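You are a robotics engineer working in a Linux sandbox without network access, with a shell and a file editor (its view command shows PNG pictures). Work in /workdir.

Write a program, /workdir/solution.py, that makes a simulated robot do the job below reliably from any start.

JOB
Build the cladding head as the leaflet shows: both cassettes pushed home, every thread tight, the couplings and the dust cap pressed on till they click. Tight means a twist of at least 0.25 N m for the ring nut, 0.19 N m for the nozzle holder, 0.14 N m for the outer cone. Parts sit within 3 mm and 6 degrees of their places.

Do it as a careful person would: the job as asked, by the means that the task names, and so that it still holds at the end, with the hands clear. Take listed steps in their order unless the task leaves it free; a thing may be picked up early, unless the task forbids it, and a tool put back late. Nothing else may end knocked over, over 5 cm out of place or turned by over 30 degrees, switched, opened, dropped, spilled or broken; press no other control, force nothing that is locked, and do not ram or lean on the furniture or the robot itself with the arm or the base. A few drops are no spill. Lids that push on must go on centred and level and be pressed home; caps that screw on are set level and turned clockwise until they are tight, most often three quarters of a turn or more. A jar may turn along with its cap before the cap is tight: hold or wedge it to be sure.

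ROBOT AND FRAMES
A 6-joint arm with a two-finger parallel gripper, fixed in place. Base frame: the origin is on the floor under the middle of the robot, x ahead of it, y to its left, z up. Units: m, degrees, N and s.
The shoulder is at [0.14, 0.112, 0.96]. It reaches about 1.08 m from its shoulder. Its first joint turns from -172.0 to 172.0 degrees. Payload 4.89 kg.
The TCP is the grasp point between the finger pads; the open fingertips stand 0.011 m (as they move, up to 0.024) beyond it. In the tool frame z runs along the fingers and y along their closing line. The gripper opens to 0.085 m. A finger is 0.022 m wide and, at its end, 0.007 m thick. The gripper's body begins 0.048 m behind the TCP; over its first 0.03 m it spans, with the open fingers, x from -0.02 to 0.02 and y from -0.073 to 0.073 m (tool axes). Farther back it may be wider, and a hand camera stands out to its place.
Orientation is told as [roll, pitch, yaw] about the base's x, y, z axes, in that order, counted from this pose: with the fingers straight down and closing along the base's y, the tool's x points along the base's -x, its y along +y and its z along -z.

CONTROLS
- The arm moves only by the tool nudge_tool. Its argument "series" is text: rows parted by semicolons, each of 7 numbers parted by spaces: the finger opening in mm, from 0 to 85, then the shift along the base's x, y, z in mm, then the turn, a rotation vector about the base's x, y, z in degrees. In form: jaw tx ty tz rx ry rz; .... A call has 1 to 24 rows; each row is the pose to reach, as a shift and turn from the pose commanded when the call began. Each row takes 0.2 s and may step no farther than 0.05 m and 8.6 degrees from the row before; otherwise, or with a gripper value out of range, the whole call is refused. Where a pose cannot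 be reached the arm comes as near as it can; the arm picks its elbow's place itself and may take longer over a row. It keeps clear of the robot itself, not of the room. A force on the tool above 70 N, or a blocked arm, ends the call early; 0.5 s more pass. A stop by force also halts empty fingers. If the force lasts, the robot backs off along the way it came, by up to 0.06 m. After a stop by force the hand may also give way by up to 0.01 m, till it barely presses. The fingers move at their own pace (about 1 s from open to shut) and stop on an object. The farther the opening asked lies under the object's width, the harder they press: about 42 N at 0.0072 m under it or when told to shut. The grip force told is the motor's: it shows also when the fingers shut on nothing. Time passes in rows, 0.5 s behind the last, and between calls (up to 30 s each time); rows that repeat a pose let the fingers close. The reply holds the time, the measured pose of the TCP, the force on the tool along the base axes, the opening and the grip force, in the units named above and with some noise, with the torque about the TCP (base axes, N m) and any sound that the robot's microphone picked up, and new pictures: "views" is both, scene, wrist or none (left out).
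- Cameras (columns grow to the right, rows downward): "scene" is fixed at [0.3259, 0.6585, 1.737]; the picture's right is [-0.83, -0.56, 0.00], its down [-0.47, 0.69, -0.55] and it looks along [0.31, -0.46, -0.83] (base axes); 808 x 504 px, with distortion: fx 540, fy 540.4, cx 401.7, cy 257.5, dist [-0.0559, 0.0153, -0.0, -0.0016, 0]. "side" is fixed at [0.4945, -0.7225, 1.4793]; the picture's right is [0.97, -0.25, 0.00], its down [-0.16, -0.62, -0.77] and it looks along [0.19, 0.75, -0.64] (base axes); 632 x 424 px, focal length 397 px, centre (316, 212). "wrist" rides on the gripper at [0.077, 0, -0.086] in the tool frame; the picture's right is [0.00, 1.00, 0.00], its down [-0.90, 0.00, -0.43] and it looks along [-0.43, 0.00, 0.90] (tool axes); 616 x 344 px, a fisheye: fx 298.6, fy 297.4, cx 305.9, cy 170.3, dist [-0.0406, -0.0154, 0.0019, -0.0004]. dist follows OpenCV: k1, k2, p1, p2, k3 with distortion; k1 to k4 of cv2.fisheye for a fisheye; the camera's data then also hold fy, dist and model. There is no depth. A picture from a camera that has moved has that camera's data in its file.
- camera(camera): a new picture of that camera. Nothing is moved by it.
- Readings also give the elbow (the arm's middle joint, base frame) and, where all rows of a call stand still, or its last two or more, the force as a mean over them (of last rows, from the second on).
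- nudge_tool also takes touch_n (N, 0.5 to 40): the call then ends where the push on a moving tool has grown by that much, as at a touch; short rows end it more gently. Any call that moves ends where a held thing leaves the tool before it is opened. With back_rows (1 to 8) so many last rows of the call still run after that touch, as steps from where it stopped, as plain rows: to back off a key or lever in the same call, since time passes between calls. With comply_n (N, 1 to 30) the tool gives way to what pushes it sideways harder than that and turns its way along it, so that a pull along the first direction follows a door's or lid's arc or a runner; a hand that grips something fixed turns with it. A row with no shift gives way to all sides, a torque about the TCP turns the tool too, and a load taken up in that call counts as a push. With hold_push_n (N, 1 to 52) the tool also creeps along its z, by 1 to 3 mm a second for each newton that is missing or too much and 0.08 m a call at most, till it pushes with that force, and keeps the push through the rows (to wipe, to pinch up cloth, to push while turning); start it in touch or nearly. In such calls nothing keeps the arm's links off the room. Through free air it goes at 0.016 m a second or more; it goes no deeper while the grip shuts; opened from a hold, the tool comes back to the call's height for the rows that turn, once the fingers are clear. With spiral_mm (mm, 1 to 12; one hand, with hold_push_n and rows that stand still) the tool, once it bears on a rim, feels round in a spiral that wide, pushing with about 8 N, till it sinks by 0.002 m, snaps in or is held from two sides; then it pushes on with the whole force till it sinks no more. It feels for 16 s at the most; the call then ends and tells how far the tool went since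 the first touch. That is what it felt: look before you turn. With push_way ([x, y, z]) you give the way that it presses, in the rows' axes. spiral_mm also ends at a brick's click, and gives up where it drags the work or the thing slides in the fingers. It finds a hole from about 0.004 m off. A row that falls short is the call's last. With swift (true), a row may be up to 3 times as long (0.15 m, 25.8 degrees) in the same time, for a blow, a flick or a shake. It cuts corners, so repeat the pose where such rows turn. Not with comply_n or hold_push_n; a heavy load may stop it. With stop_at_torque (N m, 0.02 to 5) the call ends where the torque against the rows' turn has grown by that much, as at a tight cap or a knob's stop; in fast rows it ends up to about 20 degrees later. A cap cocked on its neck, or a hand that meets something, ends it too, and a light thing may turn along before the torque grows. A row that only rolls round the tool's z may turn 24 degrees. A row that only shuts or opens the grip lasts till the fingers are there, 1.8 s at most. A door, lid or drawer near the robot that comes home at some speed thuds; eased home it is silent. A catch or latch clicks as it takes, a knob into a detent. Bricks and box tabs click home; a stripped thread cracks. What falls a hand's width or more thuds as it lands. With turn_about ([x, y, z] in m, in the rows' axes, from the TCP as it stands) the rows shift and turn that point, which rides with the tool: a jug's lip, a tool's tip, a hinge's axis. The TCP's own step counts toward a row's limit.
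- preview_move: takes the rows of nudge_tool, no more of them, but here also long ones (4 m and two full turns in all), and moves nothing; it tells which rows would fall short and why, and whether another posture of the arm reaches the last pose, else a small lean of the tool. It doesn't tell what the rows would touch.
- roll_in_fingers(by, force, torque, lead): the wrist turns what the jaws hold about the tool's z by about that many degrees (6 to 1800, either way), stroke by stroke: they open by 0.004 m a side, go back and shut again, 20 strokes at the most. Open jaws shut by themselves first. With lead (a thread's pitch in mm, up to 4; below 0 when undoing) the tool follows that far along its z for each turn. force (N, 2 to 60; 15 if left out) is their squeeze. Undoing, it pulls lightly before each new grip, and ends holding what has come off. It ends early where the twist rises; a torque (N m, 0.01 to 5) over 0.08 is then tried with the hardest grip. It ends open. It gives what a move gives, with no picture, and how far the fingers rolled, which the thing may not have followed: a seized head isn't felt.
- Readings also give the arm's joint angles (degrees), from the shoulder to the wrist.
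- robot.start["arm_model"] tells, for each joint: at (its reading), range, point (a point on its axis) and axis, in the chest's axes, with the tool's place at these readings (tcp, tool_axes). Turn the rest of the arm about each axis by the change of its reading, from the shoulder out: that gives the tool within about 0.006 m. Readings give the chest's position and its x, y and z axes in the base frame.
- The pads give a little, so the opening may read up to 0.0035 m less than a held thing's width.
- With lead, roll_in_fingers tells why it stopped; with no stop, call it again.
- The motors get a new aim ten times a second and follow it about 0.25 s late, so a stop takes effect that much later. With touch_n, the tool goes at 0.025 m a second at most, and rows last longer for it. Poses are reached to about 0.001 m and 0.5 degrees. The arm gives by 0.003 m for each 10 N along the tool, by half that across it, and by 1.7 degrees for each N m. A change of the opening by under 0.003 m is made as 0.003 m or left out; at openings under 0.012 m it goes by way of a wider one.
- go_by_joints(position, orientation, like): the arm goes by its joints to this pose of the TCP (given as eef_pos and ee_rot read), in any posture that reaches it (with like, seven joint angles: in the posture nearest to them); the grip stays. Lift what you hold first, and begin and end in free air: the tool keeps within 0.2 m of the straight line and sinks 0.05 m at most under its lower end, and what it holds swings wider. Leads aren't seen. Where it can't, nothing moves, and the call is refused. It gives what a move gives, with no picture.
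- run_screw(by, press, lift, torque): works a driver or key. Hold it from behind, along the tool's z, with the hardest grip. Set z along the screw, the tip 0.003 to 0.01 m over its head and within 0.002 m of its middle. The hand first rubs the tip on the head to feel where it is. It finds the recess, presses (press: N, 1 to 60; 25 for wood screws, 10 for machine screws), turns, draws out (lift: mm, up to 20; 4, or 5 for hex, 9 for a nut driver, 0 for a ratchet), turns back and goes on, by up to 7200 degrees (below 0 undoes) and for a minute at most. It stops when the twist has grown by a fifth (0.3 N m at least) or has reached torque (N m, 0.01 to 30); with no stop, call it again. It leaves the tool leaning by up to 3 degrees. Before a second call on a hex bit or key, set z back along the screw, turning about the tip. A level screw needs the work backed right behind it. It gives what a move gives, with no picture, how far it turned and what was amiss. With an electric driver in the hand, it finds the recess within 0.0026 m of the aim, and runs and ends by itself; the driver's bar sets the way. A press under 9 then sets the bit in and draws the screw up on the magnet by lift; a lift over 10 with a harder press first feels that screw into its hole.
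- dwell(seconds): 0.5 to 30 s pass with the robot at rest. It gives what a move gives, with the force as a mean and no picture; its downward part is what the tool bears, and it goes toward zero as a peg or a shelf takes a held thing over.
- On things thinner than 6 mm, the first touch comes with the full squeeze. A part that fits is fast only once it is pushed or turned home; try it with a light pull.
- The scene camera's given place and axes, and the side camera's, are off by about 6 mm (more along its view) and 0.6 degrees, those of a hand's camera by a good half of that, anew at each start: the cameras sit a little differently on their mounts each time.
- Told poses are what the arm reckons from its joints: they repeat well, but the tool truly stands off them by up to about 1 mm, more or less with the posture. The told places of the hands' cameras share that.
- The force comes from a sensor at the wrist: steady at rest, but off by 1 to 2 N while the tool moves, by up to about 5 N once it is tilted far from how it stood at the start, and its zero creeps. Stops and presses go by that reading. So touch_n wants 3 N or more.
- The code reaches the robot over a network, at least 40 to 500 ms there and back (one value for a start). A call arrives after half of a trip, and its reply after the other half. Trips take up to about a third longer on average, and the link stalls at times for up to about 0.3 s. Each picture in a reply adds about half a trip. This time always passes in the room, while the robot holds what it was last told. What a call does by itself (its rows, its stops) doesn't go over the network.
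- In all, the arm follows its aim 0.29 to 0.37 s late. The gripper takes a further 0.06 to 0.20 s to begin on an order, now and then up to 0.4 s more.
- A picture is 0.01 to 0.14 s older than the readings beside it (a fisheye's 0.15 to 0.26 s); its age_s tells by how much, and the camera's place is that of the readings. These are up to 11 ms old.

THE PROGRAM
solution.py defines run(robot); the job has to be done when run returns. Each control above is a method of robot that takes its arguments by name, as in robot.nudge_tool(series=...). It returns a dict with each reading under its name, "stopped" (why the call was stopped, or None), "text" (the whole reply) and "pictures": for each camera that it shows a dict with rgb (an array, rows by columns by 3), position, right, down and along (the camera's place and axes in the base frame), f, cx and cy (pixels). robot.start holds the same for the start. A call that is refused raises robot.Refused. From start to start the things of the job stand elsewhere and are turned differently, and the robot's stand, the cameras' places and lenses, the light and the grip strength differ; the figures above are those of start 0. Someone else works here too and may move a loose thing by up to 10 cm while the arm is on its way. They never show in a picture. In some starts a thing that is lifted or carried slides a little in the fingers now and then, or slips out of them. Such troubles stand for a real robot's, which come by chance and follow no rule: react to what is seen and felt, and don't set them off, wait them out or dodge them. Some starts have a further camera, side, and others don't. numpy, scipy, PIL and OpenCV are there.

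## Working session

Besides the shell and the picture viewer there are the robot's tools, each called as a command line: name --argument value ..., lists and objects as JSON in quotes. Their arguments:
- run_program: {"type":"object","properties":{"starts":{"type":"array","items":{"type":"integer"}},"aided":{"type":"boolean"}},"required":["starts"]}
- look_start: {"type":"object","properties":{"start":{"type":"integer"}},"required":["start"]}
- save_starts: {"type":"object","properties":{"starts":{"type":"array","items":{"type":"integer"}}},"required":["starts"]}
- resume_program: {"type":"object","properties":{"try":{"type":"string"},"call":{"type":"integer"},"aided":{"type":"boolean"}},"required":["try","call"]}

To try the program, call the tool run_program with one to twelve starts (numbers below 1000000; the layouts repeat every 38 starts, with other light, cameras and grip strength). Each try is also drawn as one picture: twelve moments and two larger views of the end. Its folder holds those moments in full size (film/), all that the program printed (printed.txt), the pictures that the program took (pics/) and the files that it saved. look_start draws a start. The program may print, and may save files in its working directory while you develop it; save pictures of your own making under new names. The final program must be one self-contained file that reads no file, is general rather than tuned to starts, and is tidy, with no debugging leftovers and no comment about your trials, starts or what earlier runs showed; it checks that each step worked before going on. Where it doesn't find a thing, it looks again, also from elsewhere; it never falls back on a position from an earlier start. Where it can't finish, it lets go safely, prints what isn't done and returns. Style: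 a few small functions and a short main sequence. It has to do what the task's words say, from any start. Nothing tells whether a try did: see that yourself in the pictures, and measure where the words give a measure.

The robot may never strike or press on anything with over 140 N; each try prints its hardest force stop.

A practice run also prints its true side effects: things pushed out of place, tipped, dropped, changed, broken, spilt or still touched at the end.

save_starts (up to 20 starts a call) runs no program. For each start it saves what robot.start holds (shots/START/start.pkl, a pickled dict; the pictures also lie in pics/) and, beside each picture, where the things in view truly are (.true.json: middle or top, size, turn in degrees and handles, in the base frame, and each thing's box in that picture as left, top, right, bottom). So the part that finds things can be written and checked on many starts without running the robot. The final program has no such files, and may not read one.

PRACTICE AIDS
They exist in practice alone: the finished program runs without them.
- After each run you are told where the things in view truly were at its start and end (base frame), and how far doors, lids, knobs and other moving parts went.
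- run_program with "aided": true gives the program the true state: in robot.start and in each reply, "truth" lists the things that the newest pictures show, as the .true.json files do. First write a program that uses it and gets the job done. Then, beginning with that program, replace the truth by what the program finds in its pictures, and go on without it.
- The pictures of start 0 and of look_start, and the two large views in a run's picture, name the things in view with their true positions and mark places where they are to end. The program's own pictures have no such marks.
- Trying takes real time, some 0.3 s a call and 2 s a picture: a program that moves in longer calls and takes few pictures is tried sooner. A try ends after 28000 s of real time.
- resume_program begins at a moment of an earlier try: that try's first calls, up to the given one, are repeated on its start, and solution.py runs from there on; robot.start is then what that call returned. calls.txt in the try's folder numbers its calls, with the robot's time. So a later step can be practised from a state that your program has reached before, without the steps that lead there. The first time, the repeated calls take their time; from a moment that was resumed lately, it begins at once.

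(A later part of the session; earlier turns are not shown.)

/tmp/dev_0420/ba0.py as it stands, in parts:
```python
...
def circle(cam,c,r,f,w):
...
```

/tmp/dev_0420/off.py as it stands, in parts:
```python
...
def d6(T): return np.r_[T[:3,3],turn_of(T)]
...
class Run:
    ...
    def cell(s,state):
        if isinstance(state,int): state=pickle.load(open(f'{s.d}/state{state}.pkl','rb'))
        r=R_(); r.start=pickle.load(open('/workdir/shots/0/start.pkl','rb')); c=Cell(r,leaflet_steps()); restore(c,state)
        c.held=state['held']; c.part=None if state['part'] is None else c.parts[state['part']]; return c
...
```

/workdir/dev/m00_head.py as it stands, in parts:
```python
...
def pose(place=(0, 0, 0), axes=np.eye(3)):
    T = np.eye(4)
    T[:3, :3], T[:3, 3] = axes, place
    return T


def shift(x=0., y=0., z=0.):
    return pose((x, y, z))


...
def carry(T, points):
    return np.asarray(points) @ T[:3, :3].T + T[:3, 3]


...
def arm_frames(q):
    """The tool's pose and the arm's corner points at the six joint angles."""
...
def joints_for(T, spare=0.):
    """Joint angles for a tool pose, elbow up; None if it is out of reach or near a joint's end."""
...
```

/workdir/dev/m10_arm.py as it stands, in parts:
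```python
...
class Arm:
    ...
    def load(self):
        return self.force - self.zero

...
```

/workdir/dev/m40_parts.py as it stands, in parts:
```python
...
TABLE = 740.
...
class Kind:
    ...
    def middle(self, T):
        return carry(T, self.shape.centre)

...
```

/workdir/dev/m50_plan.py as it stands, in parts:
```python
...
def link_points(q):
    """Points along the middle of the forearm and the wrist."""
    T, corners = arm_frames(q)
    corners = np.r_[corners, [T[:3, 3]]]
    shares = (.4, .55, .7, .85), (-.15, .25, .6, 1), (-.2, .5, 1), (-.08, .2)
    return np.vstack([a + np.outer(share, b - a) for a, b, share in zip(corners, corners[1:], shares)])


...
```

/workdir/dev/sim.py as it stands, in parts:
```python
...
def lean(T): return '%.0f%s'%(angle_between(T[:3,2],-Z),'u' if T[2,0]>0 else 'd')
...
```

```bash
cd /workdir/runs; show(){ awk -v a=$2 -v b=$3 '{ if (match($0,/\[[0-9]+\] (nudge|roll_)/)) { s=substr($0,RSTART+1); n=s+0 } if (n>=a && n<=b) print substr($0,1,230) }' $1/trace.txt; }; echo 2; show 025_start2 58 135; echo; show 025_start2 390 404
```

```text
2
       [58] nudge  p [ 702.3 -253.1  841.8] gap 16.0/0.00 g 34 F [ 0.5 -3.6  3.1] 
   left 14.6 [-0.42  0.66 14.6   0.1  -0.09  0.16]
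      ![59] nudge touch_n=4 p [ 702.1 -253.7  835.2] gap 16.0/0.00 g 34 F [ 0.1 -3.8  2.6] stopped in row 6: touch
   left 8.0 [-0.01  0.22  8.    0.1  -0.09  0.26]
      ![60] nudge touch_n=4 p [ 702.1 -254.   834. ] gap 16.0/0.00 g 34 F [ 0.6 -3.7  5. ] stopped in row 3: touch
   left 6.8 [ 0.31  0.05  6.84  0.13 -0.19  0.15]
      ![61] nudge hold_push_n=9 spiral_mm=3.5 p [ 701.8 -253.8  830. ] gap 16.0/0.00 g 33 F [-3.5 -1.4  3.1] the tool went since the first touch: [-0.0001, 0.0002, -0.0032] | the forearm leant on something, up to 82 N | hardest pr
      ![62] nudge  p [ 701.8 -254.   829.9] gap 16.0/0.00 g 34 F [-0.1 -2.2  1.5] the forearm leant on something, up to 57 N | hardest press of base, trunk or arm so far: 82 N
   left 2.9 [ 0.43 -0.05  2.91  0.4  -0.69  0.21]
      ![63] nudge touch_n=4 p [ 701.8 -253.9  831.1] gap 16.0/0.00 g 34 F [-2.7 -0.9  3.6] the forearm leant on something, up to 82 N | hardest press of base, trunk or arm so far: 82 N | stopped in row 3: the arm was blocked (fore
   left 4.2 [ 0.5   0.07  4.22  0.62 -0.99  0.07]
      ![64] nudge hold_push_n=9 spiral_mm=3.5 p [ 701.7 -253.7  834.1] gap 16.0/0.00 g 33 F [-2.5 -2.3  3.5] the forearm leant on something, up to 103 N | hardest press of base, trunk or arm so far: 102 N | stopped in row 4: the a
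      ![65] nudge  p [ 701.9 -253.7  834.7] gap 16.0/0.00 g 33 F [ 0.4 -3.8  2.4] the forearm leant on something, up to 25 N | hardest press of base, trunk or arm so far: 102 N
   left 8.1 [ 0.76  0.44  8.09  1.08 -1.71 -0.11]
      ![66] nudge touch_n=4 p [ 702.8 -254.1  836.8] gap 16.0/0.00 g 34 F [ 0.3 -3.3  2.2] the forearm leant on something, up to 78 N | hardest press of base, trunk or arm so far: 102 N | stopped in row 4: the arm was blocked (for
   left 10.3 [ 1.78  1.23 10.35  1.45 -2.13 -0.07]
      ![67] nudge hold_push_n=9 spiral_mm=3.5 p [ 705.  -253.3  851. ] gap 16.0/0.00 g 33 F [ 0.4 -3.6  2.3] the forearm leant on something, up to 79 N | hardest press of base, trunk or arm so far: 102 N | stopped in row 4: the ar
   left 24.7 [ 2.36  3.77 24.68  1.8  -2.45  0.07]
      ![68] nudge touch_n=4 p [ 708.6 -250.5  851.6] gap 16.0/0.00 g 34 F [ 0.4 -3.6  2.5] the forearm leant on something, up to 80 N | hardest press of base, trunk or arm so far: 102 N | stopped in row 11: the arm was blocked (fo
   left 25.5 [ 2.01  8.53 25.49  2.25 -2.99  0.09]
      ![69] nudge hold_push_n=9 spiral_mm=3.5 p [ 712.9 -247.4  855.2] gap 16.0/0.00 g 34 F [ 0.3 -3.1  2.6] the forearm leant on something, up to 101 N | hardest press of base, trunk or arm so far: 102 N | stopped in row 4: the a
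   left 29.3 [ 1.76 14.08 29.32  2.7  -3.55  0.22]
      ![70] nudge  p [ 712.9 -247.5  858.5] gap 16.0/0.00 g 34 F [ 0.2 -3.7  2.5] hardest press of base, trunk or arm so far: 102 N
      ![71] nudge  p [ 701.7 -253.8  859.3] gap 16.0/0.00 g 33 F [ 0.6 -3.5  2.5] hardest press of base, trunk or arm so far: 102 N
  in hand [-0.38  0.17 -0.37 -0.01  0.37 -0.02] match 0.67 
      ![72] nudge  p [ 702.3 -254.2  840.9] gap 16.0/0.00 g 34 F [ 0.8 -3.9  2.4] hardest press of base, trunk or arm so far: 102 N
   left 13.7 [ 0.58 -0.05 13.74  0.07 -0.19 -0.23]
      ![73] nudge touch_n=4 p [ 702.4 -253.8  834.6] gap 16.0/0.00 g 34 F [ 1.4 -4.   2.9] hardest press of base, trunk or arm so far: 102 N | stopped in row 5: touch
   left 7.4 [ 0.28  0.23  7.44  0.07 -0.19 -0.23]
      ![74] nudge touch_n=4 p [ 702.4 -253.8  833.9] gap 16.0/0.00 g 33 F [ 0.7 -3.4  3.8] hardest press of base, trunk or arm so far: 102 N | stopped in row 4: touch
   left 6.8 [ 0.34  0.25  6.77  0.1  -0.29 -0.24]
      ![75] nudge hold_push_n=9 spiral_mm=3.5 p [ 702.6 -253.7  830. ] gap 16.0/0.00 g 34 F [-3.2 -1.3  1.5] the tool went since the first touch: [-0.0002, 0.0003, -0.003] | the forearm leant on something, up to 75 N | hardest pre
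      ![76] nudge  p [ 702.2 -253.7  830.5] gap 16.0/0.00 g 34 F [ 1.5 -3.9 -0.5] the forearm leant on something, up to 29 N | hardest press of base, trunk or arm so far: 102 N
      ![77] nudge  p [ 702.2 -253.5  831.3] gap 16.0/0.00 g 34 F [ 1.9 -7.3 -0.9] the forearm leant on something, up to 48 N | hardest press of base, trunk or arm so far: 102 N
      ![78] nudge  p [ 702.2 -253.7  831.3] gap 16.0/0.00 g 33 F [-0.7 -1.5  5. ] the forearm leant on something, up to 54 N | hardest press of base, trunk or arm so far: 102 N
      ![79] nudge  p [ 702.2 -253.7  831.3] gap 16.0/0.00 g 34 F [ 0.5 -4.1  2.5] the forearm leant on something, up to 45 N | hardest press of base, trunk or arm so far: 102 N
   left 4.5 [ 0.58  0.26  4.46  0.46 -1.09 -0.4 ]
      ![80] nudge touch_n=4 p [ 702.3 -253.7  831.3] gap 16.0/0.00 g 34 F [-2.9 -1.1  3.4] the forearm leant on something, up to 80 N | hardest press of base, trunk or arm so far: 102 N | stopped in row 4: the arm was blocked (for
   left 4.4 [ 0.58  0.36  4.42  0.49 -0.99 -0.41]
      ![81] nudge hold_push_n=9 spiral_mm=3.5 p [ 702.1 -253.6  833.1] gap 16.0/0.00 g 34 F [-2.3 -1.6  3.8] the forearm leant on something, up to 76 N | hardest press of base, trunk or arm so far: 102 N | stopped in row 4: the ar
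      ![82] nudge  p [ 701.9 -253.5  833.6] gap 16.0/0.00 g 33 F [-0.4 -3.4  3. ] the forearm leant on something, up to 20 N | hardest press of base, trunk or arm so far: 102 N
   left 6.9 [ 0.47  0.25  6.91  0.77 -1.5  -0.45]
      ![83] nudge touch_n=4 p [ 703.6 -253.5  836.1] gap 16.0/0.00 g 34 F [-1.3 -3.6  2.8] the forearm leant on something, up to 75 N | hardest press of base, trunk or arm so far: 102 N | stopped in row 4: the arm was blocked (for
   left 9.6 [ 1.6   1.95  9.6   1.18 -2.01 -0.42]
      ![84] nudge hold_push_n=9 spiral_mm=3.5 p [ 705.4 -252.6  849. ] gap 16.0/0.00 g 33 F [ 0.5 -4.3  2.8] the forearm leant on something, up to 76 N | hardest press of base, trunk or arm so far: 102 N | stopped in row 4: the ar
   left 22.6 [ 1.89  4.12 22.63  1.47 -2.33 -0.37]
      ![85] nudge touch_n=4 p [ 707.4 -250.5  851.6] gap 16.0/0.00 g 34 F [ 0.3 -3.6  2.3] the forearm leant on something, up to 79 N | hardest press of base, trunk or arm so far: 102 N | stopped in row 10: the arm was blocked (fo
   left 25.4 [ 1.3   7.13 25.4   1.88 -2.76 -0.34]
      ![86] nudge hold_push_n=9 spiral_mm=3.5 p [ 709.3 -248.2  852.8] gap 16.0/0.00 g 34 F [ 0.7 -3.7  2.2] the forearm leant on something, up to 79 N | hardest press of base, trunk or arm so far: 102 N | stopped in row 4: the ar
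   left 26.8 [ 0.54 10.2  26.81  2.32 -3.31 -0.22]
      ![87] nudge  p [ 709.5 -248.1  858.3] gap 16.0/0.00 g 34 F [ 0.5 -4.   2.4] hardest press of base, trunk or arm so far: 102 N
      ![88] nudge  p [ 702.  -253.3  859.3] gap 16.0/0.00 g 34 F [-0.1 -3.3  2.4] hardest press of base, trunk or arm so far: 102 N
  in hand [-0.4   0.17 -0.37 -0.02  0.06 -0.05] match 0.67 
      ![89] nudge  p [ 702.2 -254.3  840.9] gap 16.0/0.00 g 34 F [ 0.4 -3.9  3. ] hardest press of base, trunk or arm so far: 102 N
   left 13.7 [ 0.62 -0.05 13.74  0.07 -0.19  0.17]
      ![90] nudge touch_n=4 p [ 702.4 -254.2  833.9] gap 16.0/0.00 g 34 F [ 0.9 -3.4  4.1] hardest press of base, trunk or arm so far: 102 N | stopped in row 7: touch
   left 6.7 [ 0.63  0.21  6.74  0.07 -0.19  0.27]
      ![91] nudge touch_n=4 p [ 702.3 -254.1  833.5] gap 16.0/0.00 g 33 F [ 0.5 -3.2  4.8] hardest press of base, trunk or arm so far: 102 N | stopped in row 3: touch
   left 6.4 [ 0.6   0.19  6.41  0.1  -0.39  0.26]
      ![92] nudge hold_push_n=9 spiral_mm=3.5 p [ 702.4 -254.   828.8] gap 16.0/0.00 g 33 F [-3.4 -1.1  4.9] the tool went since the first touch: [0.0, 0.0002, -0.0039] | the forearm leant on something, up to 71 N | hardest press 
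      ![93] nudge  p [ 702.4 -254.   829.3] gap 16.0/0.00 g 34 F [-1.4 -4.6  0.5] the forearm leant on something, up to 19 N | hardest press of base, trunk or arm so far: 102 N
      ![94] nudge  p [ 702.2 -253.8  829.4] gap 16.0/0.00 g 34 F [-1.6 -4.4  0.2] the forearm leant on something, up to 25 N | hardest press of base, trunk or arm so far: 102 N
      ![95] nudge  p [ 702.2 -253.8  829.9] gap 16.0/0.00 g 34 F [-1.  -4.7 -0.1] the forearm leant on something, up to 35 N | hardest press of base, trunk or arm so far: 102 N
      ![96] nudge  p [ 702.3 -254.   830.2] gap 16.0/0.00 g 34 F [-0.8 -3.9  0. ] the forearm leant on something, up to 50 N | hardest press of base, trunk or arm so far: 102 N
      ![97] nudge  p [ 702.2 -254.   830.5] gap 16.0/0.00 g 34 F [-0.8 -4.  -0.1] the forearm leant on something, up to 55 N | hardest press of base, trunk or arm so far: 102 N
   left 3.6 [ 0.68  0.24  3.55  0.27 -0.79  0.23]
      ![98] nudge touch_n=4 p [ 702.2 -253.9  830.9] gap 16.0/0.00 g 34 F [-3.1 -0.9  3.3] the forearm leant on something, up to 79 N | hardest press of base, trunk or arm so far: 102 N | stopped in row 3: the arm was blocked (for
   left 4.0 [ 0.65  0.3   3.99  0.37 -0.89  0.12]
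      ![99] nudge hold_push_n=9 spiral_mm=3.5 p [ 701.9 -254.   833.4] gap 16.0/0.00 g 34 F [-2.8 -1.   4.5] the forearm leant on something, up to 80 N | hardest press of base, trunk or arm so far: 102 N | stopped in row 4: the ar
      ![100] nudge  p [ 701.8 -253.8  833.8] gap 16.0/0.00 g 34 F [-1.3 -2.9  3.7] the forearm leant on something, up to 21 N | hardest press of base, trunk or arm so far: 102 N
   left 7.1 [ 0.63  0.22  7.07  0.84 -1.4   0.03]
      ![101] nudge touch_n=4 p [ 702.9 -254.4  836.1] gap 16.0/0.00 g 34 F [-1.9 -1.5  4.3] the forearm leant on something, up to 81 N | hardest press of base, trunk or arm so far: 102 N | stopped in row 5: the arm was blocked (fo
   left 9.6 [ 1.97  1.12  9.57  1.29 -1.91  0.06]
      ![102] nudge hold_push_n=9 spiral_mm=3.5 p [ 703.7 -254.9  849.1] gap 16.0/0.00 g 34 F [ 0.  -3.9  2.8] the forearm leant on something, up to 77 N | hardest press of base, trunk or arm so far: 102 N | stopped in row 4: the a
   left 22.7 [ 2.98  1.74 22.69  1.57 -2.23  0.11]
      ![103] nudge touch_n=4 p [ 703.9 -255.6  852.1] gap 16.0/0.00 g 34 F [ 0.1 -4.   2.6] the forearm leant on something, up to 77 N | hardest press of base, trunk or arm so far: 102 N | stopped in row 10: the arm was blocked (f
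   left 25.9 [ 3.91  1.75 25.86  1.99 -2.67  0.04]
      ![104] nudge hold_push_n=9 spiral_mm=3.5 p [ 704.4 -256.2  855.1] gap 16.0/0.00 g 34 F [ 0.6 -4.3  2.9] the forearm leant on something, up to 76 N | hardest press of base, trunk or arm so far: 102 N | stopped in row 4: the a
   left 29.0 [ 4.92  2.12 29.04  2.41 -3.11  0.07]
      ![105] nudge  p [ 704.2 -256.3  857.8] gap 16.0/0.00 g 34 F [ 0.6 -4.2  3.2] hardest press of base, trunk or arm so far: 102 N
      ![106] nudge  p [ 702.  -253.5  859. ] gap 16.0/0.00 g 33 F [ 0.4 -3.9  2.5] hardest press of base, trunk or arm so far: 102 N
  in hand [-0.43  0.12 -0.35 -0.03 -0.14 -0.09] match 0.69 
      ![107] nudge  p [ 702.1 -253.7  841.2] gap 16.0/0.00 g 33 F [ 0.4 -4.1  2.6] hardest press of base, trunk or arm so far: 102 N
  TROUBLE Trouble("the red coupling doesn't go on")
      ![108] nudge  p [705.2   5.8 927.1] gap 16.0/0.00 g 34 F [ 1.5 -1.   0.7] hardest press of base, trunk or arm so far: 102 N
      ![109] nudge  p [696.8  19.9 818.6] gap 16.0/0.00 g 34 F [ 1.5 -0.7  1.4] hardest press of base, trunk or arm so far: 102 N
  in hand [-0.59  0.14 -0.34 -0.06  0.29 -0.15] match 0.66 
      ![110] nudge  p [697.   19.8 777.6] gap 15.6/0.00 g 33 F [ 1.3 -0.5  1.2] hardest press of base, trunk or arm so far: 102 N
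      ![111] nudge touch_n=3.5 p [696.7  20.  767.7] gap 15.6/0.00 g 34 F [ 0.8 -0.5  2.2] hardest press of base, trunk or arm so far: 102 N | stopped in row 9: touch
      ![112] nudge  p [696.6  20.  767.7] gap 22.4/22.8 g 0 F [ 1.1 -0.6  2.1] hardest press of base, trunk or arm so far: 102 N
      ![113] nudge  p [696.7  19.9 817.7] gap 22.8/22.8 g 0 F [ 0.9 -0.9  1. ] hardest press of base, trunk or arm so far: 102 N
  confirm red coupling [ 0.44  0.51 -0.  ] [-0.    0.    0.12] match 0.77 like 0.69
 PLAN 0.1s red coupling seat 0.10 0.10 40d 50u w 16 open 30 from (707 21 747.9 t90 h-178)
      ![114] nudge  p [692.6  21.1 817.1] gap 29.6/29.8 g 0 F [ 2.3 -1.7  2. ] hardest press of base, trunk or arm so far: 102 N
  confirm red coupling [ 0.38  0.14 -0.  ] [-0.   0.   0.1] match 0.89 like 0.61
      ![115] nudge  p [692.9  20.1 787.4] gap 29.6/29.8 g 0 F [ 2.  -1.4  2. ] hardest press of base, trunk or arm so far: 102 N
      ![116] nudge touch_n=6 p [692.5  20.3 767. ] gap 29.6/29.8 g 0 F [ 2.3 -1.6  2.7] hardest press of base, trunk or arm so far: 102 N
      ![117] nudge  p [692.5  20.3 767. ] gap 15.6/0.00 g 34 F [ 2.2 -1.5  2.7] hardest press of base, trunk or arm so far: 102 N
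      ![118] nudge  p [692.2  21.2 775.6] gap 15.6/0.00 g 34 F [ 2.2 -1.4  1.8] hardest press of base, trunk or arm so far: 102 N
      ![119] nudge  p [692.8  21.2 818. ] gap 15.6/0.00 g 34 F [ 2.5 -1.   1.7] hardest press of base, trunk or arm so far: 102 N
      ![120] nudge  p [ 716.9 -289.1  930.5] gap 15.6/0.00 g 34 F [1.3 1.  1.1] hardest press of base, trunk or arm so far: 102 N
      ![121] nudge  p [ 717.  -289.8  865. ] gap 15.6/0.00 g 33 F [0.6 1.1 1.3] hardest press of base, trunk or arm so far: 102 N
  in hand [ 0.48  0.08 -0.14  0.04 -0.15  0.04] match 0.68 
      ![122] nudge  p [ 717.  -289.6  845.7] gap 15.6/0.00 g 34 F [1.  0.9 1.2] hardest press of base, trunk or arm so far: 102 N
   left 13.5 [ 0.41 -0.2  13.54 -0.1  -0.12 -0.06]
      ![123] nudge touch_n=4 p [ 716.9 -290.3  838.9] gap 15.6/0.00 g 34 F [1.6 0.4 1.9] hardest press of base, trunk or arm so far: 102 N | stopped in row 6: touch
   left 6.7 [-0.24  0.08  6.74 -0.1  -0.12 -0.06]
      ![124] nudge touch_n=4 p [ 716.8 -290.3  838.4] gap 15.6/0.00 g 34 F [1.5 0.3 2.4] hardest press of base, trunk or arm so far: 102 N | stopped in row 4: touch
   left 6.2 [-0.22  0.17  6.24 -0.1  -0.12 -0.06]
      ![125] nudge hold_push_n=9 spiral_mm=3.5 p [ 717.7 -289.3  831. ] gap 16.0/0.00 g 34 F [ 0.1 -0.2  1.9] the tool went since the first touch: [0.001, 0.0009, -0.0064] | hardest press of base, trunk or arm so far: 102 N | stop
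   left -0.8 [ 1.2  -0.2  -0.79  0.93 -1.21  0.27]
      ![126] nudge  p [ 717.7 -289.3  831.1] gap 22.8/22.8 g 0 F [1.  0.4 1.2] hardest press of base, trunk or arm so far: 102 N
      ![127] nudge  p [ 717.8 -289.3  870.9] gap 22.8/22.8 g 0 F [0.9 0.7 0.9] hardest press of base, trunk or arm so far: 102 N
      ![128] nudge  p [ 712.4 -270.8  891.9] gap 0.0/0.00 g 28 F [ 0.  -0.3  0.7] hardest press of base, trunk or arm so far: 102 N
      ![129] nudge  p [ 711.8 -272.   873.2] gap 0.0/0.00 g 28 F [-0.1 -0.1  0.8] hardest press of base, trunk or arm so far: 102 N
      ![130] nudge touch_n=4 p [ 712.5 -272.   861.9] gap 0.0/0.00 g 28 F [-0.1 -0.4  1.3] hardest press of base, trunk or arm so far: 102 N | stopped in row 9: touch
      ![131] nudge  p [ 712.1 -272.3  862. ] gap 0.0/0.00 g 24 F [ 0.5 -0.3  4.7] hardest press of base, trunk or arm so far: 102 N
      ![132] nudge  p [ 712.3 -272.4  862. ] gap 0.0/0.00 g 23 F [-0.2  0.1  6.9] hardest press of base, trunk or arm so far: 102 N
      ![133] nudge  p [ 712.3 -272.2  861.8] gap 0.0/0.00 g 24 F [ 0.   0.4 11. ] hardest press of base, trunk or arm so far: 102 N
      ![134] nudge  p [ 712.2 -272.1  861.5] gap 0.0/0.00 g 24 F [ 0.   0.  12.7] hardest press of base, trunk or arm so far: 102 N
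      ![135] nudge  p [ 712.5 -272.   861. ] gap 0.0/0.00 g 24 F [ 0.2  0.2 14.2] hardest press of base, trunk or arm so far: 102 N

      ![390] nudge touch_n=4 p [ 654.6 -262.3  900.5] gap 13.9/0.00 g 34 F [ 1.3 -0.2  0.4] hardest press of base, trunk or arm so far: 102 N | stopped in row 7: touch
   left 0.1 [ 0.44  0.57  0.09  0.26 -0.19 -0.07]
      ![391] nudge  p [ 654.6 -262.3  900.5] gap 21.6/21.2 g 0 F [1.  0.  0.2] hardest press of base, trunk or arm so far: 102 N
      ![392] nudge  p [ 653.5 -275.   946.9] gap 21.6/21.2 g 0 F [ 1.   0.4 -0.5] hardest press of base, trunk or arm so far: 102 N
  seated powder jet 0.12 score 1.01
== 17 powder jet call 392 t 1316
 PLAN 0.5s powder jet seat 1.05 1.05 10d 5u w 14 open 28 from (565 -661 763.7 t0 h0)
      ![393] nudge  p [ 567.  -664.8  832.2] gap 28.4/28.2 g 0 F [ 0.9 -0.4  0.7] hardest press of base, trunk or arm so far: 102 N
  confirm powder jet [-0.4  0.  -0. ] [ 0.  0. -0.] match 0.78 like 0.78
      ![394] nudge  p [ 567.4 -665.4  803.1] gap 28.4/28.2 g 0 F [ 0.7 -0.4  0.3] hardest press of base, trunk or arm so far: 102 N
      ![395] nudge touch_n=6 p [ 566.  -665.5  782.5] gap 28.4/28.2 g 0 F [ 0.2 -0.4  0.2] hardest press of base, trunk or arm so far: 102 N
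      ![396] nudge  p [ 567.3 -665.4  782.3] gap 13.9/0.00 g 34 F [ 0.3 -0.2  0.3] hardest press of base, trunk or arm so far: 102 N
      ![397] nudge  p [ 567.1 -665.2  790.4] gap 13.9/0.00 g 34 F [ 0.5  0.1 -0.5] hardest press of base, trunk or arm so far: 102 N
      ![398] nudge  p [ 566.9 -664.8  832.6] gap 0.0/0.00 g 27 F [ 0.4 -0.3 -0.1] hardest press of base, trunk or arm so far: 102 N | stopped in row 3: the held thing left the tool; the commanded pose is now the measured one
  TROUBLE Trouble('the powder jet did not come along')
  LOST powder jet recover
      ![399] nudge  p [ 566.9 -664.8  832.6] gap 20.7/21.2 g 0 F [ 0.4 -0.4 -0.4] hardest press of base, trunk or arm so far: 102 N
      ![400] nudge  p [ 592.4 -616.   924.6] gap 85.2/85.0 g 0 F [ 0.3  0.1 -0.2] hardest press of base, trunk or arm so far: 102 N
      ![401] nudge  p [ 532.7 -618.8  924.7] gap 85.2/85.0 g 0 F [ 1.  -0.3 -0.1] hardest press of base, trunk or arm so far: 102 N
      ![402] nudge  p [ 514.9 -676.1  925.2] gap 85.2/85.0 g 0 F [0.4 0.4 0.4] hardest press of base, trunk or arm so far: 102 N
  STOCK of 3 views rack (421 -535 750.0 t0 h135)
  SEARCHED powder jet (564 -661 763.7 t0 h-0)
 PLAN 0.5s powder jet seat 1.05 1.05 10d 5u w 14 open 28 from (564 -661 763.7 t0 h-0)
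      ![403] nudge  p [ 566.9 -665.2  831.9] gap 28.7/28.2 g 0 F [ 0.2 -0.3  0.1] hardest press of base, trunk or arm so far: 102 N
  confirm powder jet [ 0.39  0.25 -0.  ] [-0.  0. -0.] match 0.78 like 0.78
      ![404] nudge  p [ 566.7 -664.2  802.9] gap 28.7/28.2 g 0 F [ 0.4 -0.3  1. ] hardest press of base, trunk or arm so far: 102 N
```

```bash
cd /workdir; grep -l "leant on" runs/*/trace.txt; grep -n "leant" runs/025_start2/trace.txt | head -4 | cut -c1-500; grep -n "PLAN" runs/025_start2/trace.txt | head -8; sed -n 58,64p runs/025_start2/calls.txt | cut -c1-200; cat > /tmp/t.py <<'E'
exec(open('/workdir/dev/sim.py').read())
r=Run('025_start2'); e=[e for e in r.events if e['tag']=='hand' and e['view']==71][0]; c=r.cell(e['state'])
T=shift(z=-29)@r.v[71]['tool']; q=joints_for(T,-8); print(q,lean(T)); _,cs=arm_frames(q); print(cs)
print('body',d6(c.body),'leaf',d6(inv(c.body)@c.leaflet))
print(carry(inv(c.body),cs)); 
room=c.room(); sp=link_points(q); d,i=room.tree.query(sp)
for a,b,p in zip(sp,d,i): print(carry(inv(c.body),a),round(b,1),carry(inv(c.body),room.points.T[p]))
E
OMP_NUM_THREADS=1 python3 /tmp/t.py; ls runs/025_start2/film; python3 - <<'E'
import pickle
s=pickle.load(open('/workdir/shots/0/start.pkl','rb')); print(s['arm_model'])
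E
```

```text
runs/025_start2/trace.txt
103:      ![61] nudge hold_push_n=9 spiral_mm=3.5 p [ 701.8 -253.8  830. ] gap 16.0/0.00 g 33 F [-3.5 -1.4  3.1] the tool went since the first touch: [-0.0001, 0.0002, -0.0032] | the forearm leant on something, up to 82 N | hardest press of base, trunk or arm so far: 82 N | stopped in row 4: the arm was blocked (forearm on something outside); the commanded pose is now the measured one
104:      ![62] nudge  p [ 701.8 -254.   829.9] gap 16.0/0.00 g 34 F [-0.1 -2.2  1.5] the forearm leant on something, up to 57 N | hardest press of base, trunk or arm so far: 82 N
106:      ![63] nudge touch_n=4 p [ 701.8 -253.9  831.1] gap 16.0/0.00 g 34 F [-2.7 -0.9  3.6] the forearm leant on something, up to 82 N | hardest press of base, trunk or arm so far: 82 N | stopped in row 3: the arm was blocked (forearm on something outside); the commanded pose is now the measured one
108:      ![64] nudge hold_push_n=9 spiral_mm=3.5 p [ 701.7 -253.7  834.1] gap 16.0/0.00 g 33 F [-2.5 -2.3  3.5] the forearm leant on something, up to 103 N | hardest press of base, trunk or arm so far: 102 N | stopped in row 4: the arm was blocked (forearm on something outside); the commanded pose is now the measured one
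36: PLAN 2.0s lens cassette seat 0.74 0.74 10d 10d w 14 open 28 from (827 -305 747.5 t0 h-117)
62: PLAN 0.2s window cassette seat 0.88 0.88 5d 5d w 14 open 28 from (450 -343 747.5 t0 h10)
86: PLAN 0.1s red coupling seat -0.39 -0.39 20d 70u w 16 open 30 from (238 -448 747.9 t90 h150)
189: PLAN 0.1s red coupling seat 0.10 0.10 40d 50u w 16 open 30 from (707 21 747.9 t90 h-178)
222: PLAN 0.2s blue coupling seat -0.03 -0.03 40d 50u w 16 open 30 from (536 -702 747.9 t90 h-149)
256: PLAN 0.1s green coupling seat 0.02 0.02 30d 60u w 16 open 30 from (600 -462 747.9 t90 h-141)
291: PLAN 1.3s insulator ring seat 0.07 0.07 35u 35u w 52 open 66 from (485 -184 745.0 t0 h1)
301: PLAN 1.3s insulator ring seat 0.07 0.07 35u 35u w 52 open 66 from (506 -188 745.0 t0 h0)
58 176.7 s nudge_tool
59 178.3 s nudge_tool
60 179.6 s nudge_tool
61 182.5 s nudge_tool
62 183.6 s nudge_tool
63 185.2 s nudge_tool
64 186.9 s nudge_tool
[ -20.7    56.49  106.06  227.83  126.68 -164.94] 70u
[[ 391.49 -125.28 1194.61]
 [ 501.41 -166.81  820.64]
 [ 548.78  -41.47  820.64]
 [ 587.9   -56.25  911.47]]
body [ 654.14 -301.14  739.8    -0.01   -0.01  -45.02] leaf [198.13  90.05   0.    -0.     0.     1.75]
[[-309.96  -61.53  454.86]
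 [-202.96  -13.11   80.87]
 [-258.15  109.     80.89]
 [-220.02  126.22  171.72]]
[-267.16  -42.16  305.27] 296.5 [ -7.35  -2.67 168.  ]
[-251.11  -34.9   249.17] 240.0 [-228.63  -34.96   10.24]
[-235.06  -27.63  193.07] 183.0 [-227.9   -30.47   10.24]
[-219.01  -20.37  136.97] 126.7 [-219.38  -20.58   10.24]
[-194.68  -31.42   80.87] 70.7 [-191.91  -30.49   10.23]
[-216.76   17.42   80.88] 76.8 [-209.72  -11.79   10.24]
[-236.07   60.16   80.88] 104.2 [-209.72  -11.79   10.24]
[-258.15  109.     80.89] 107.9 [-169.39  126.92   22.24]
[-265.77  105.56   62.73] 106.7 [-168.93  124.52   22.24]
[-239.08  117.61  126.31] 125.6 [-169.39  126.92   22.24]
[-220.02  126.22  171.72] 157.8 [-169.39  126.92   22.24]
[-237.63  130.95  178.22] 170.2 [-169.45  131.81   22.24]
[-175.99  114.39  155.48] 133.6 [-166.74  117.54   22.24]
00_0s.png
01_39s.png
02_99s.png
03_144s.png
04_200s.png
05_284s.png
06_366s.png
07_511s.png
08_774s.png
09_1071s.png
10_1220s.png
11_1412s.png
{'at': [-35.58, -0.37, 0.0, 82.36, 82.13, 89.96, -35.54], 'range': [[-170.0, 170.0], [-95.0, 112.0], [0.0, 0.0], [2.0, 164.0], [-66.0, 273.0], [-170.0, 170.0], [-175.0, 175.0]], 'point': [[0.06, 0.0, 0.0], [0.1403, 0.1122, 0.0], [0.1403, 0.1122, 0.0], [0.0618, 0.0073, 0.425], [0.3775, -0.2186, 0.4796], [0.4514, -0.1153, 0.4796], [0.533, -0.1736, 0.3798]], 'axis': [[0.0, 0.0, 1.0], [0.5819, 0.8133, 0.0], [0.0, 0.0, 0.0], [0.5819, 0.8133, 0.0], [-0.5819, -0.8133, 0.0], [-0.8133, 0.5819, -0.0024], [0.0024, -0.0008, -1.0]], 'slides': [False, False, False, False, False, False, False], 'tcp': [0.5333, -0.1737, 0.2378], 'tool_axes': [[-1.0, 0.0008, -0.0024], [0.0008, 1.0, -0.0008], [0.0024, -0.0008, -1.0]]}
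```

```bash
cd /workdir; python3 -c "
import cv2,numpy as np
a=[cv2.imread('runs/025_start2/film/%s.png'%n) for n in ('04_200s',)]
print(a[0].shape); cv2.imwrite('v/a.png',cv2.resize(a[0],None,fx=1.6,fy=1.6,interpolation=cv2.INTER_CUBIC))"; sed -n 64,110p runs/025_start2/calls.txt | tr '\n' ';'
```

```text
(400, 640, 3)
64 186.9 s nudge_tool;65 187.9 s nudge_tool;66 189.2 s nudge_tool;67 191.2 s nudge_tool;68 194.7 s nudge_tool;69 197.7 s nudge_tool;70 198.5 s nudge_tool;71 199.9 s nudge_tool;72 201.8 s nudge_tool;73 203.4 s nudge_tool;74 204.8 s nudge_tool;75 208.2 s nudge_tool;76 209.3 s nudge_tool;77 210.3 s nudge_tool;78 211.3 s nudge_tool;79 212.4 s nudge_tool;80 213.7 s nudge_tool;81 214.9 s nudge_tool;82 216.0 s nudge_tool;83 217.6 s nudge_tool;84 219.8 s nudge_tool;85 223.1 s nudge_tool;86 226.0 s nudge_tool;87 226.9 s nudge_tool;88 228.3 s nudge_tool;89 230.2 s nudge_tool;90 232.0 s nudge_tool;91 233.2 s nudge_tool;92 238.2 s nudge_tool;93 239.2 s nudge_tool;94 240.3 s nudge_tool;95 241.3 s nudge_tool;96 242.3 s nudge_tool;97 243.4 s nudge_tool;98 244.4 s nudge_tool;99 245.7 s nudge_tool;100 246.7 s nudge_tool;101 248.4 s nudge_tool;102 250.6 s nudge_tool;103 253.9 s nudge_tool;104 256.9 s nudge_tool;105 257.7 s nudge_tool;106 259.2 s nudge_tool;107 261.0 s nudge_tool;108 266.6 s nudge_tool;109 268.7 s nudge_tool;110 270.5 s nudge_tool;
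```

View /workdir/v/a.png

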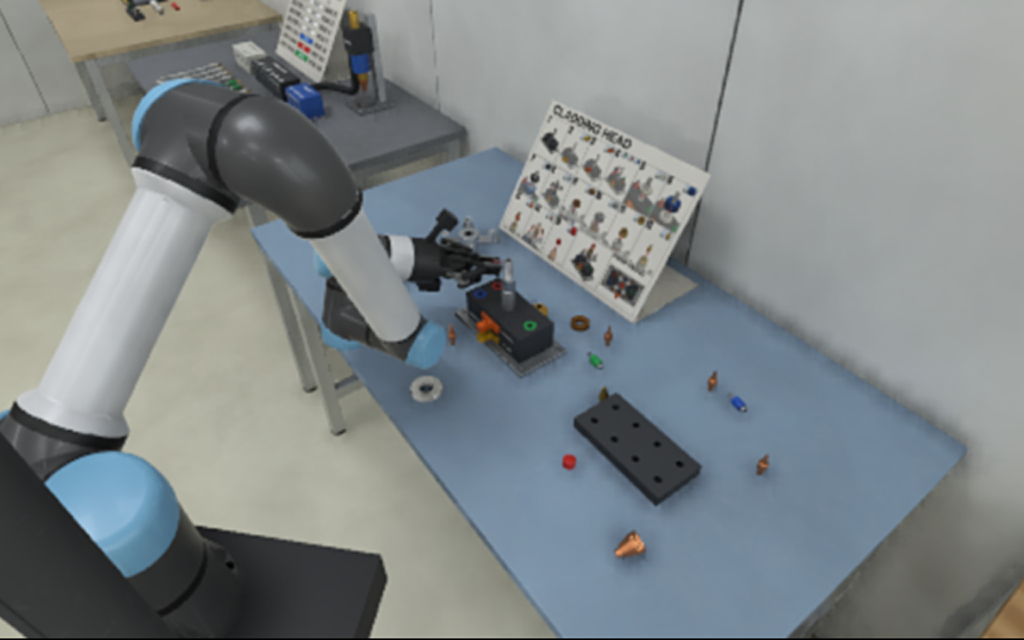

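```bash
cd /workdir; ls runs/025_start2/pics | head -5; cat runs/025_start2/pics/000_scene.json | head -c 900; echo; cat > /tmp/t.py <<'E'
exec(open('/workdir/dev/sim.py').read())
r=Run('025_start2'); T=r.v[71]['tool']; q=joints_for(T,-8); _,cs=arm_frames(q)
j=json.load(open('/workdir/runs/025_start2/pics/000_scene.json')); print(j.keys())
im=cv2.imread('/workdir/runs/025_start2/film/04_200s.png'); W,H=cv2.imread('/workdir/runs/025_start2/pics/000_scene.png').shape[1::-1]
im=cv2.resize(im,(W*2,H*2),interpolation=cv2.INTER_CUBIC)
R=np.array([j['right'],j['down'],j['along']]); P=1000*np.array(j['position'])
def pr(p):
    c=(np.atleast_2d(p)-P)@R.T; K=np.array([[j['f'],0,j['cx']],[0,j.get('fy',j['f']),j['cy']],[0,0,1]])
    return cv2.projectPoints(c,np.zeros(3),np.zeros(3),K,np.array(j.get('dist',[0]*5),float))[0][:,0]*2,c[:,2]
u,d=pr(link_points(q))
for (x,y),z in zip(u,d): cv2.circle(im,(int(x),int(y)),int(52*j['f']/z*2),(0,255,0),1)
u,d=pr(np.r_[cs,[T[:3,3]],[[485,-184,750]],[[654,-301,908]]])
for (x,y) in u: cv2.circle(im,(int(x),int(y)),3,(0,0,255),-1)
cv2.imwrite('/workdir/v/a.png',im[150:850,200:1100])
E
OMP_NUM_THREADS=1 python3 /tmp/t.py
```

```text
000_scene.json
000_scene.png
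000_side.json
000_side.png
000_wrist.json
{"position": [-0.1969, -0.44, 1.5346], "right": [0.1626, -0.9867, 0.0], "down": [-0.6573, -0.1083, -0.7458], "along": [0.7359, 0.1213, -0.6662], "f": 497.9, "cx": 401.7, "cy": 257.5, "fy": 498.2, "dist": [-0.0559, 0.0153, -0.0, -0.0016, 0], "model": "radial", "age_s": 0.072}
dict_keys(['position', 'right', 'down', 'along', 'f', 'cx', 'cy', 'fy', 'dist', 'model', 'age_s'])
```

View /workdir/v/a.png

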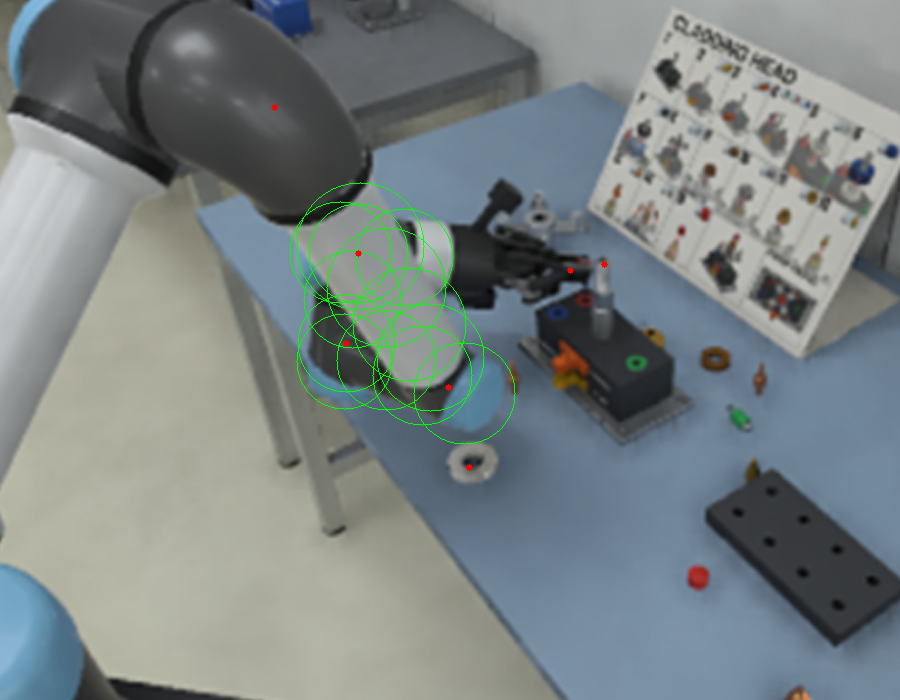

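```bash
cd /workdir; cat > /tmp/t.py <<'E'
exec(open('/workdir/dev/sim.py').read())
rows=[]
for d in sorted(glob.glob('/workdir/runs/02[0-9]_*/events.pkl')):
    name=d.split('/')[-2]
    try: r=Run(name)
    except Exception as e: continue
    for e in r.events:
        if e['tag'] not in ('hand','confirm') or e['view'] not in r.v: continue
        c=r.cell(e['state']); T=r.v[e['view']]['tool']
        if e['tag']=='hand':
            p=c.part; m=(T@c.held)[:3,3]; seat=(c.body@p.seat)[:3,3]
            T=pose(seat-m)@T if norm(seat-m)<p.stand_off+10 else shift(z=-50)@T
            room=c.room()
        else:
            p=c.parts[e['part']]
            if norm(T[:3,3]-p.kind.middle(e['T']))>85: continue
            T=shift(z=-50)@T; room=c.room(p)
        q=joints_for(T,-10)
        if q is None: continue
        sp=link_points(q); dist=np.minimum(room.tree.query(sp)[0],sp[:,2]-TABLE)
        cs=arm_frames(q)[1]; f=min(room.tree.query(cs[1])[0],cs[1][2]-TABLE)
        rows.append((name,e['view'],p.kind.name,lean(T),f,dist))
D=np.array([np.r_[x[4],x[5]] for x in rows]); print(len(D))
for k in range(D.shape[1]):
    o=np.argsort(D[:,k]); seen=[]; 
    for i in o:
        key=(rows[i][0][4:],rows[i][2],rows[i][3])
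        if key not in [s[0] for s in seen]: seen.append((key,D[i,k]))
        if len(seen)>3: break
    print(k-1,' | '.join('%s %s %s %.0f'%(*s[0],s[1]) for s in seen))
E
OMP_NUM_THREADS=1 python3 /tmp/t.py
```

```text
837
-1 start2 red coupling 70u 68 | start18 outer cone 53u 73 | start3 blue coupling 70d 75 | start36 cooling jacket 35d 77
0 start37 gas diffuser 45d 183 | start15 outer cone 60u 183 | start36 cooling jacket 35d 188 | start36 cooling jacket 35u 191
1 start36 cooling jacket 35d 135 | start36 cooling jacket 35u 147 | start15 outer cone 60u 151 | start1 outer cone 60u 159
2 start36 cooling jacket 35d 91 | start36 cooling jacket 35u 117 | start37 gas diffuser 45d 120 | start1 outer cone 60u 130
3 start36 cooling jacket 35d 68 | start37 gas diffuser 45d 87 | start18 outer cone 53u 100 | start36 cooling jacket 35u 107
4 start37 gas diffuser 45d 64 | start2 red coupling 70u 68 | start36 cooling jacket 35d 72 | start18 outer cone 53u 73
5 start2 red coupling 70u 74 | start3 blue coupling 70d 75 | start18 outer cone 53u 80 | start33 green coupling 70d 80
6 start3 blue coupling 70d 75 | start2 red coupling 70u 78 | start33 green coupling 70d 80 | start36 lens cassette 10d 88
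7 start3 powder jet 10d 55 | start37 powder jet 0d 71 | start3 blue coupling 70d 75 | start2 red coupling 70u 78
8 start3 powder jet 10d 54 | start3 blue coupling 70d 57 | start2 red coupling 70u 59 | start33 green coupling 70d 62
9 start37 powder jet 0d 78 | start3 powder jet 10d 79 | start36 powder jet 10d 103 | start30 green coupling 60u 105
10 start30 cooling jacket 35u 67 | start30 green coupling 60u 71 | start2 insulator ring 35u 71 | start30 green coupling 55u 77
11 start30 cooling jacket 35u 76 | start30 green coupling 60u 80 | start2 insulator ring 35u 80 | start30 green coupling 55u 84
12 start30 green coupling 60u 59 | start30 cooling jacket 35u 67 | start2 insulator ring 35u 70 | start3 blue coupling 20u 70
```

```bash
cd /workdir/runs; for r in 025_start*; do grep -h "/14.8" $r/trace.txt | sed -n '1p;4p' | cut -c1-110; done; grep -h "left the tool" 02[0-5]_*/trace.txt | cut -c1-110 | sed 's/.*gap/gap/' | head -30
```

```text
      ![418] nudge  p [ 377.6 -436.4  766.7] gap 20.1/14.8 g 20 F [ 0.7 -0.4  0. ] hardest press of base, trun
      ![421] nudge  p [ 654.1 -300.8 1049.8] gap 20.1/14.8 g 20 F [ 0.6  0.  -0.5] hardest press of base, trun
       [409] nudge  p [   2.2 -788.   767.9] gap 20.0/14.8 g 24 F [ 1.2 -0.5  0. ] 
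       [412] nudge  p [ 315.8 -640.  1050.1] gap 20.0/14.8 g 24 F [ 0.2 -0.2 -0.7] 
       [407] nudge  p [ 598.4 -210.   765.6] gap 20.1/14.8 g 19 F [-0.1  1.5  0.5] 
       [410] nudge  p [ 768.5   80.  1050.9] gap 20.1/14.8 g 18 F [0.2 1.5 0.5] 
       [396] nudge  p [510.7  57.  766.1] gap 20.1/14.8 g 24 F [-0.4 -0.2  0.1] 
       [399] nudge  p [ 724.8  250.4 1005.5] gap 20.1/14.8 g 25 F [ 0.1 -0.5  0.9] 
       [372] nudge  p [ 809.9 -259.9  766.2] gap 20.1/14.8 g 17 F [ 0.2 -0.7  0.7] 
       [375] nudge  p [ 853.9  145.4 1050.3] gap 20.1/14.8 g 17 F [ 0.4 -1.1  0.3] 
       [380] nudge  p [960.5   7.2 766.9] gap 19.9/14.8 g 16 F [0.1 0.1 0.3] 
       [383] nudge  p [ 841.7  212.3 1049.6] gap 19.9/14.8 g 17 F [0.2 0.1 0.7] 
gap 44.0/44.0 g 0 F [ 0.9 -1.9  0.7] stopped in row 1: the held t
gap 0.9/8.00 g 0 F [-0.5 -0.1 -0.7] stopped in row 3: the held thing
gap 34.3/34.0 g 0 F [ 0.6  0.2 -0.4] heard: thud | stopped in row 8:
gap 6.1/6.20 g 0 F [-0.2  0.4  0.1] stopped in row 3: the held thing 
gap 7.1/7.80 g 0 F [-1.5  0.9  2.8] heard: thud | stopped in row 5
gap 0.0/0.00 g 26 F [-0.4  1.6 -1.8] heard: thud | stopped in row 
gap 0.0/0.00 g 10 F [-0.2  0.3  0.9] heard: thud | stopped in row 
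gap 0.0/0.00 g 24 F [0.8 0.6 0.2] heard: thud | stopped in row 11: t
gap 0.0/0.00 g 27 F [-0.8 -0.6 -0.4] heard: thud | stopped in row 5: 
gap 0.0/0.00 g 24 F [-0.5  0.5  0.5] heard: thud | stopped in row 6:
gap 0.0/0.00 g 24 F [-0.7 -0.3  0.2] heard: thud | stopped in row 9:
gap 0.0/0.00 g 27 F [ 0.4 -0.3 -0.1] hardest press of base, trunk
gap 0.0/0.00 g 31 F [0.7 0.2 0.1] stopped in row 4: the held thing
gap 0.0/0.00 g 30 F [1.  0.2 0. ] stopped in row 8: the held thing
gap 0.0/0.00 g 32 F [0.4 0.6 0. ] stopped in row 12: the held thin
gap 0.0/0.00 g 24 F [-0.2 -0.2  2.9] stopped in row 5: the held th
gap 0.0/0.00 g 33 F [-0.1 -0.5  0.2] stopped in row 5: the held thing
gap 35.7/0.00 g 1 F [ 0.4  0.3 -0.4] stopped in row 3: the held thin
gap 20.3/0.00 g 2 F [-0.3  0.6  0. ] stopped in row 4: the held thing
gap 0.0/0.00 g 23 F [ 0.4  0.2 -0.3] stopped in row 16: the held thi
gap 0.0/0.00 g 9 F [0.9 0.4 1.2] stopped in row 3: the held thing le
```

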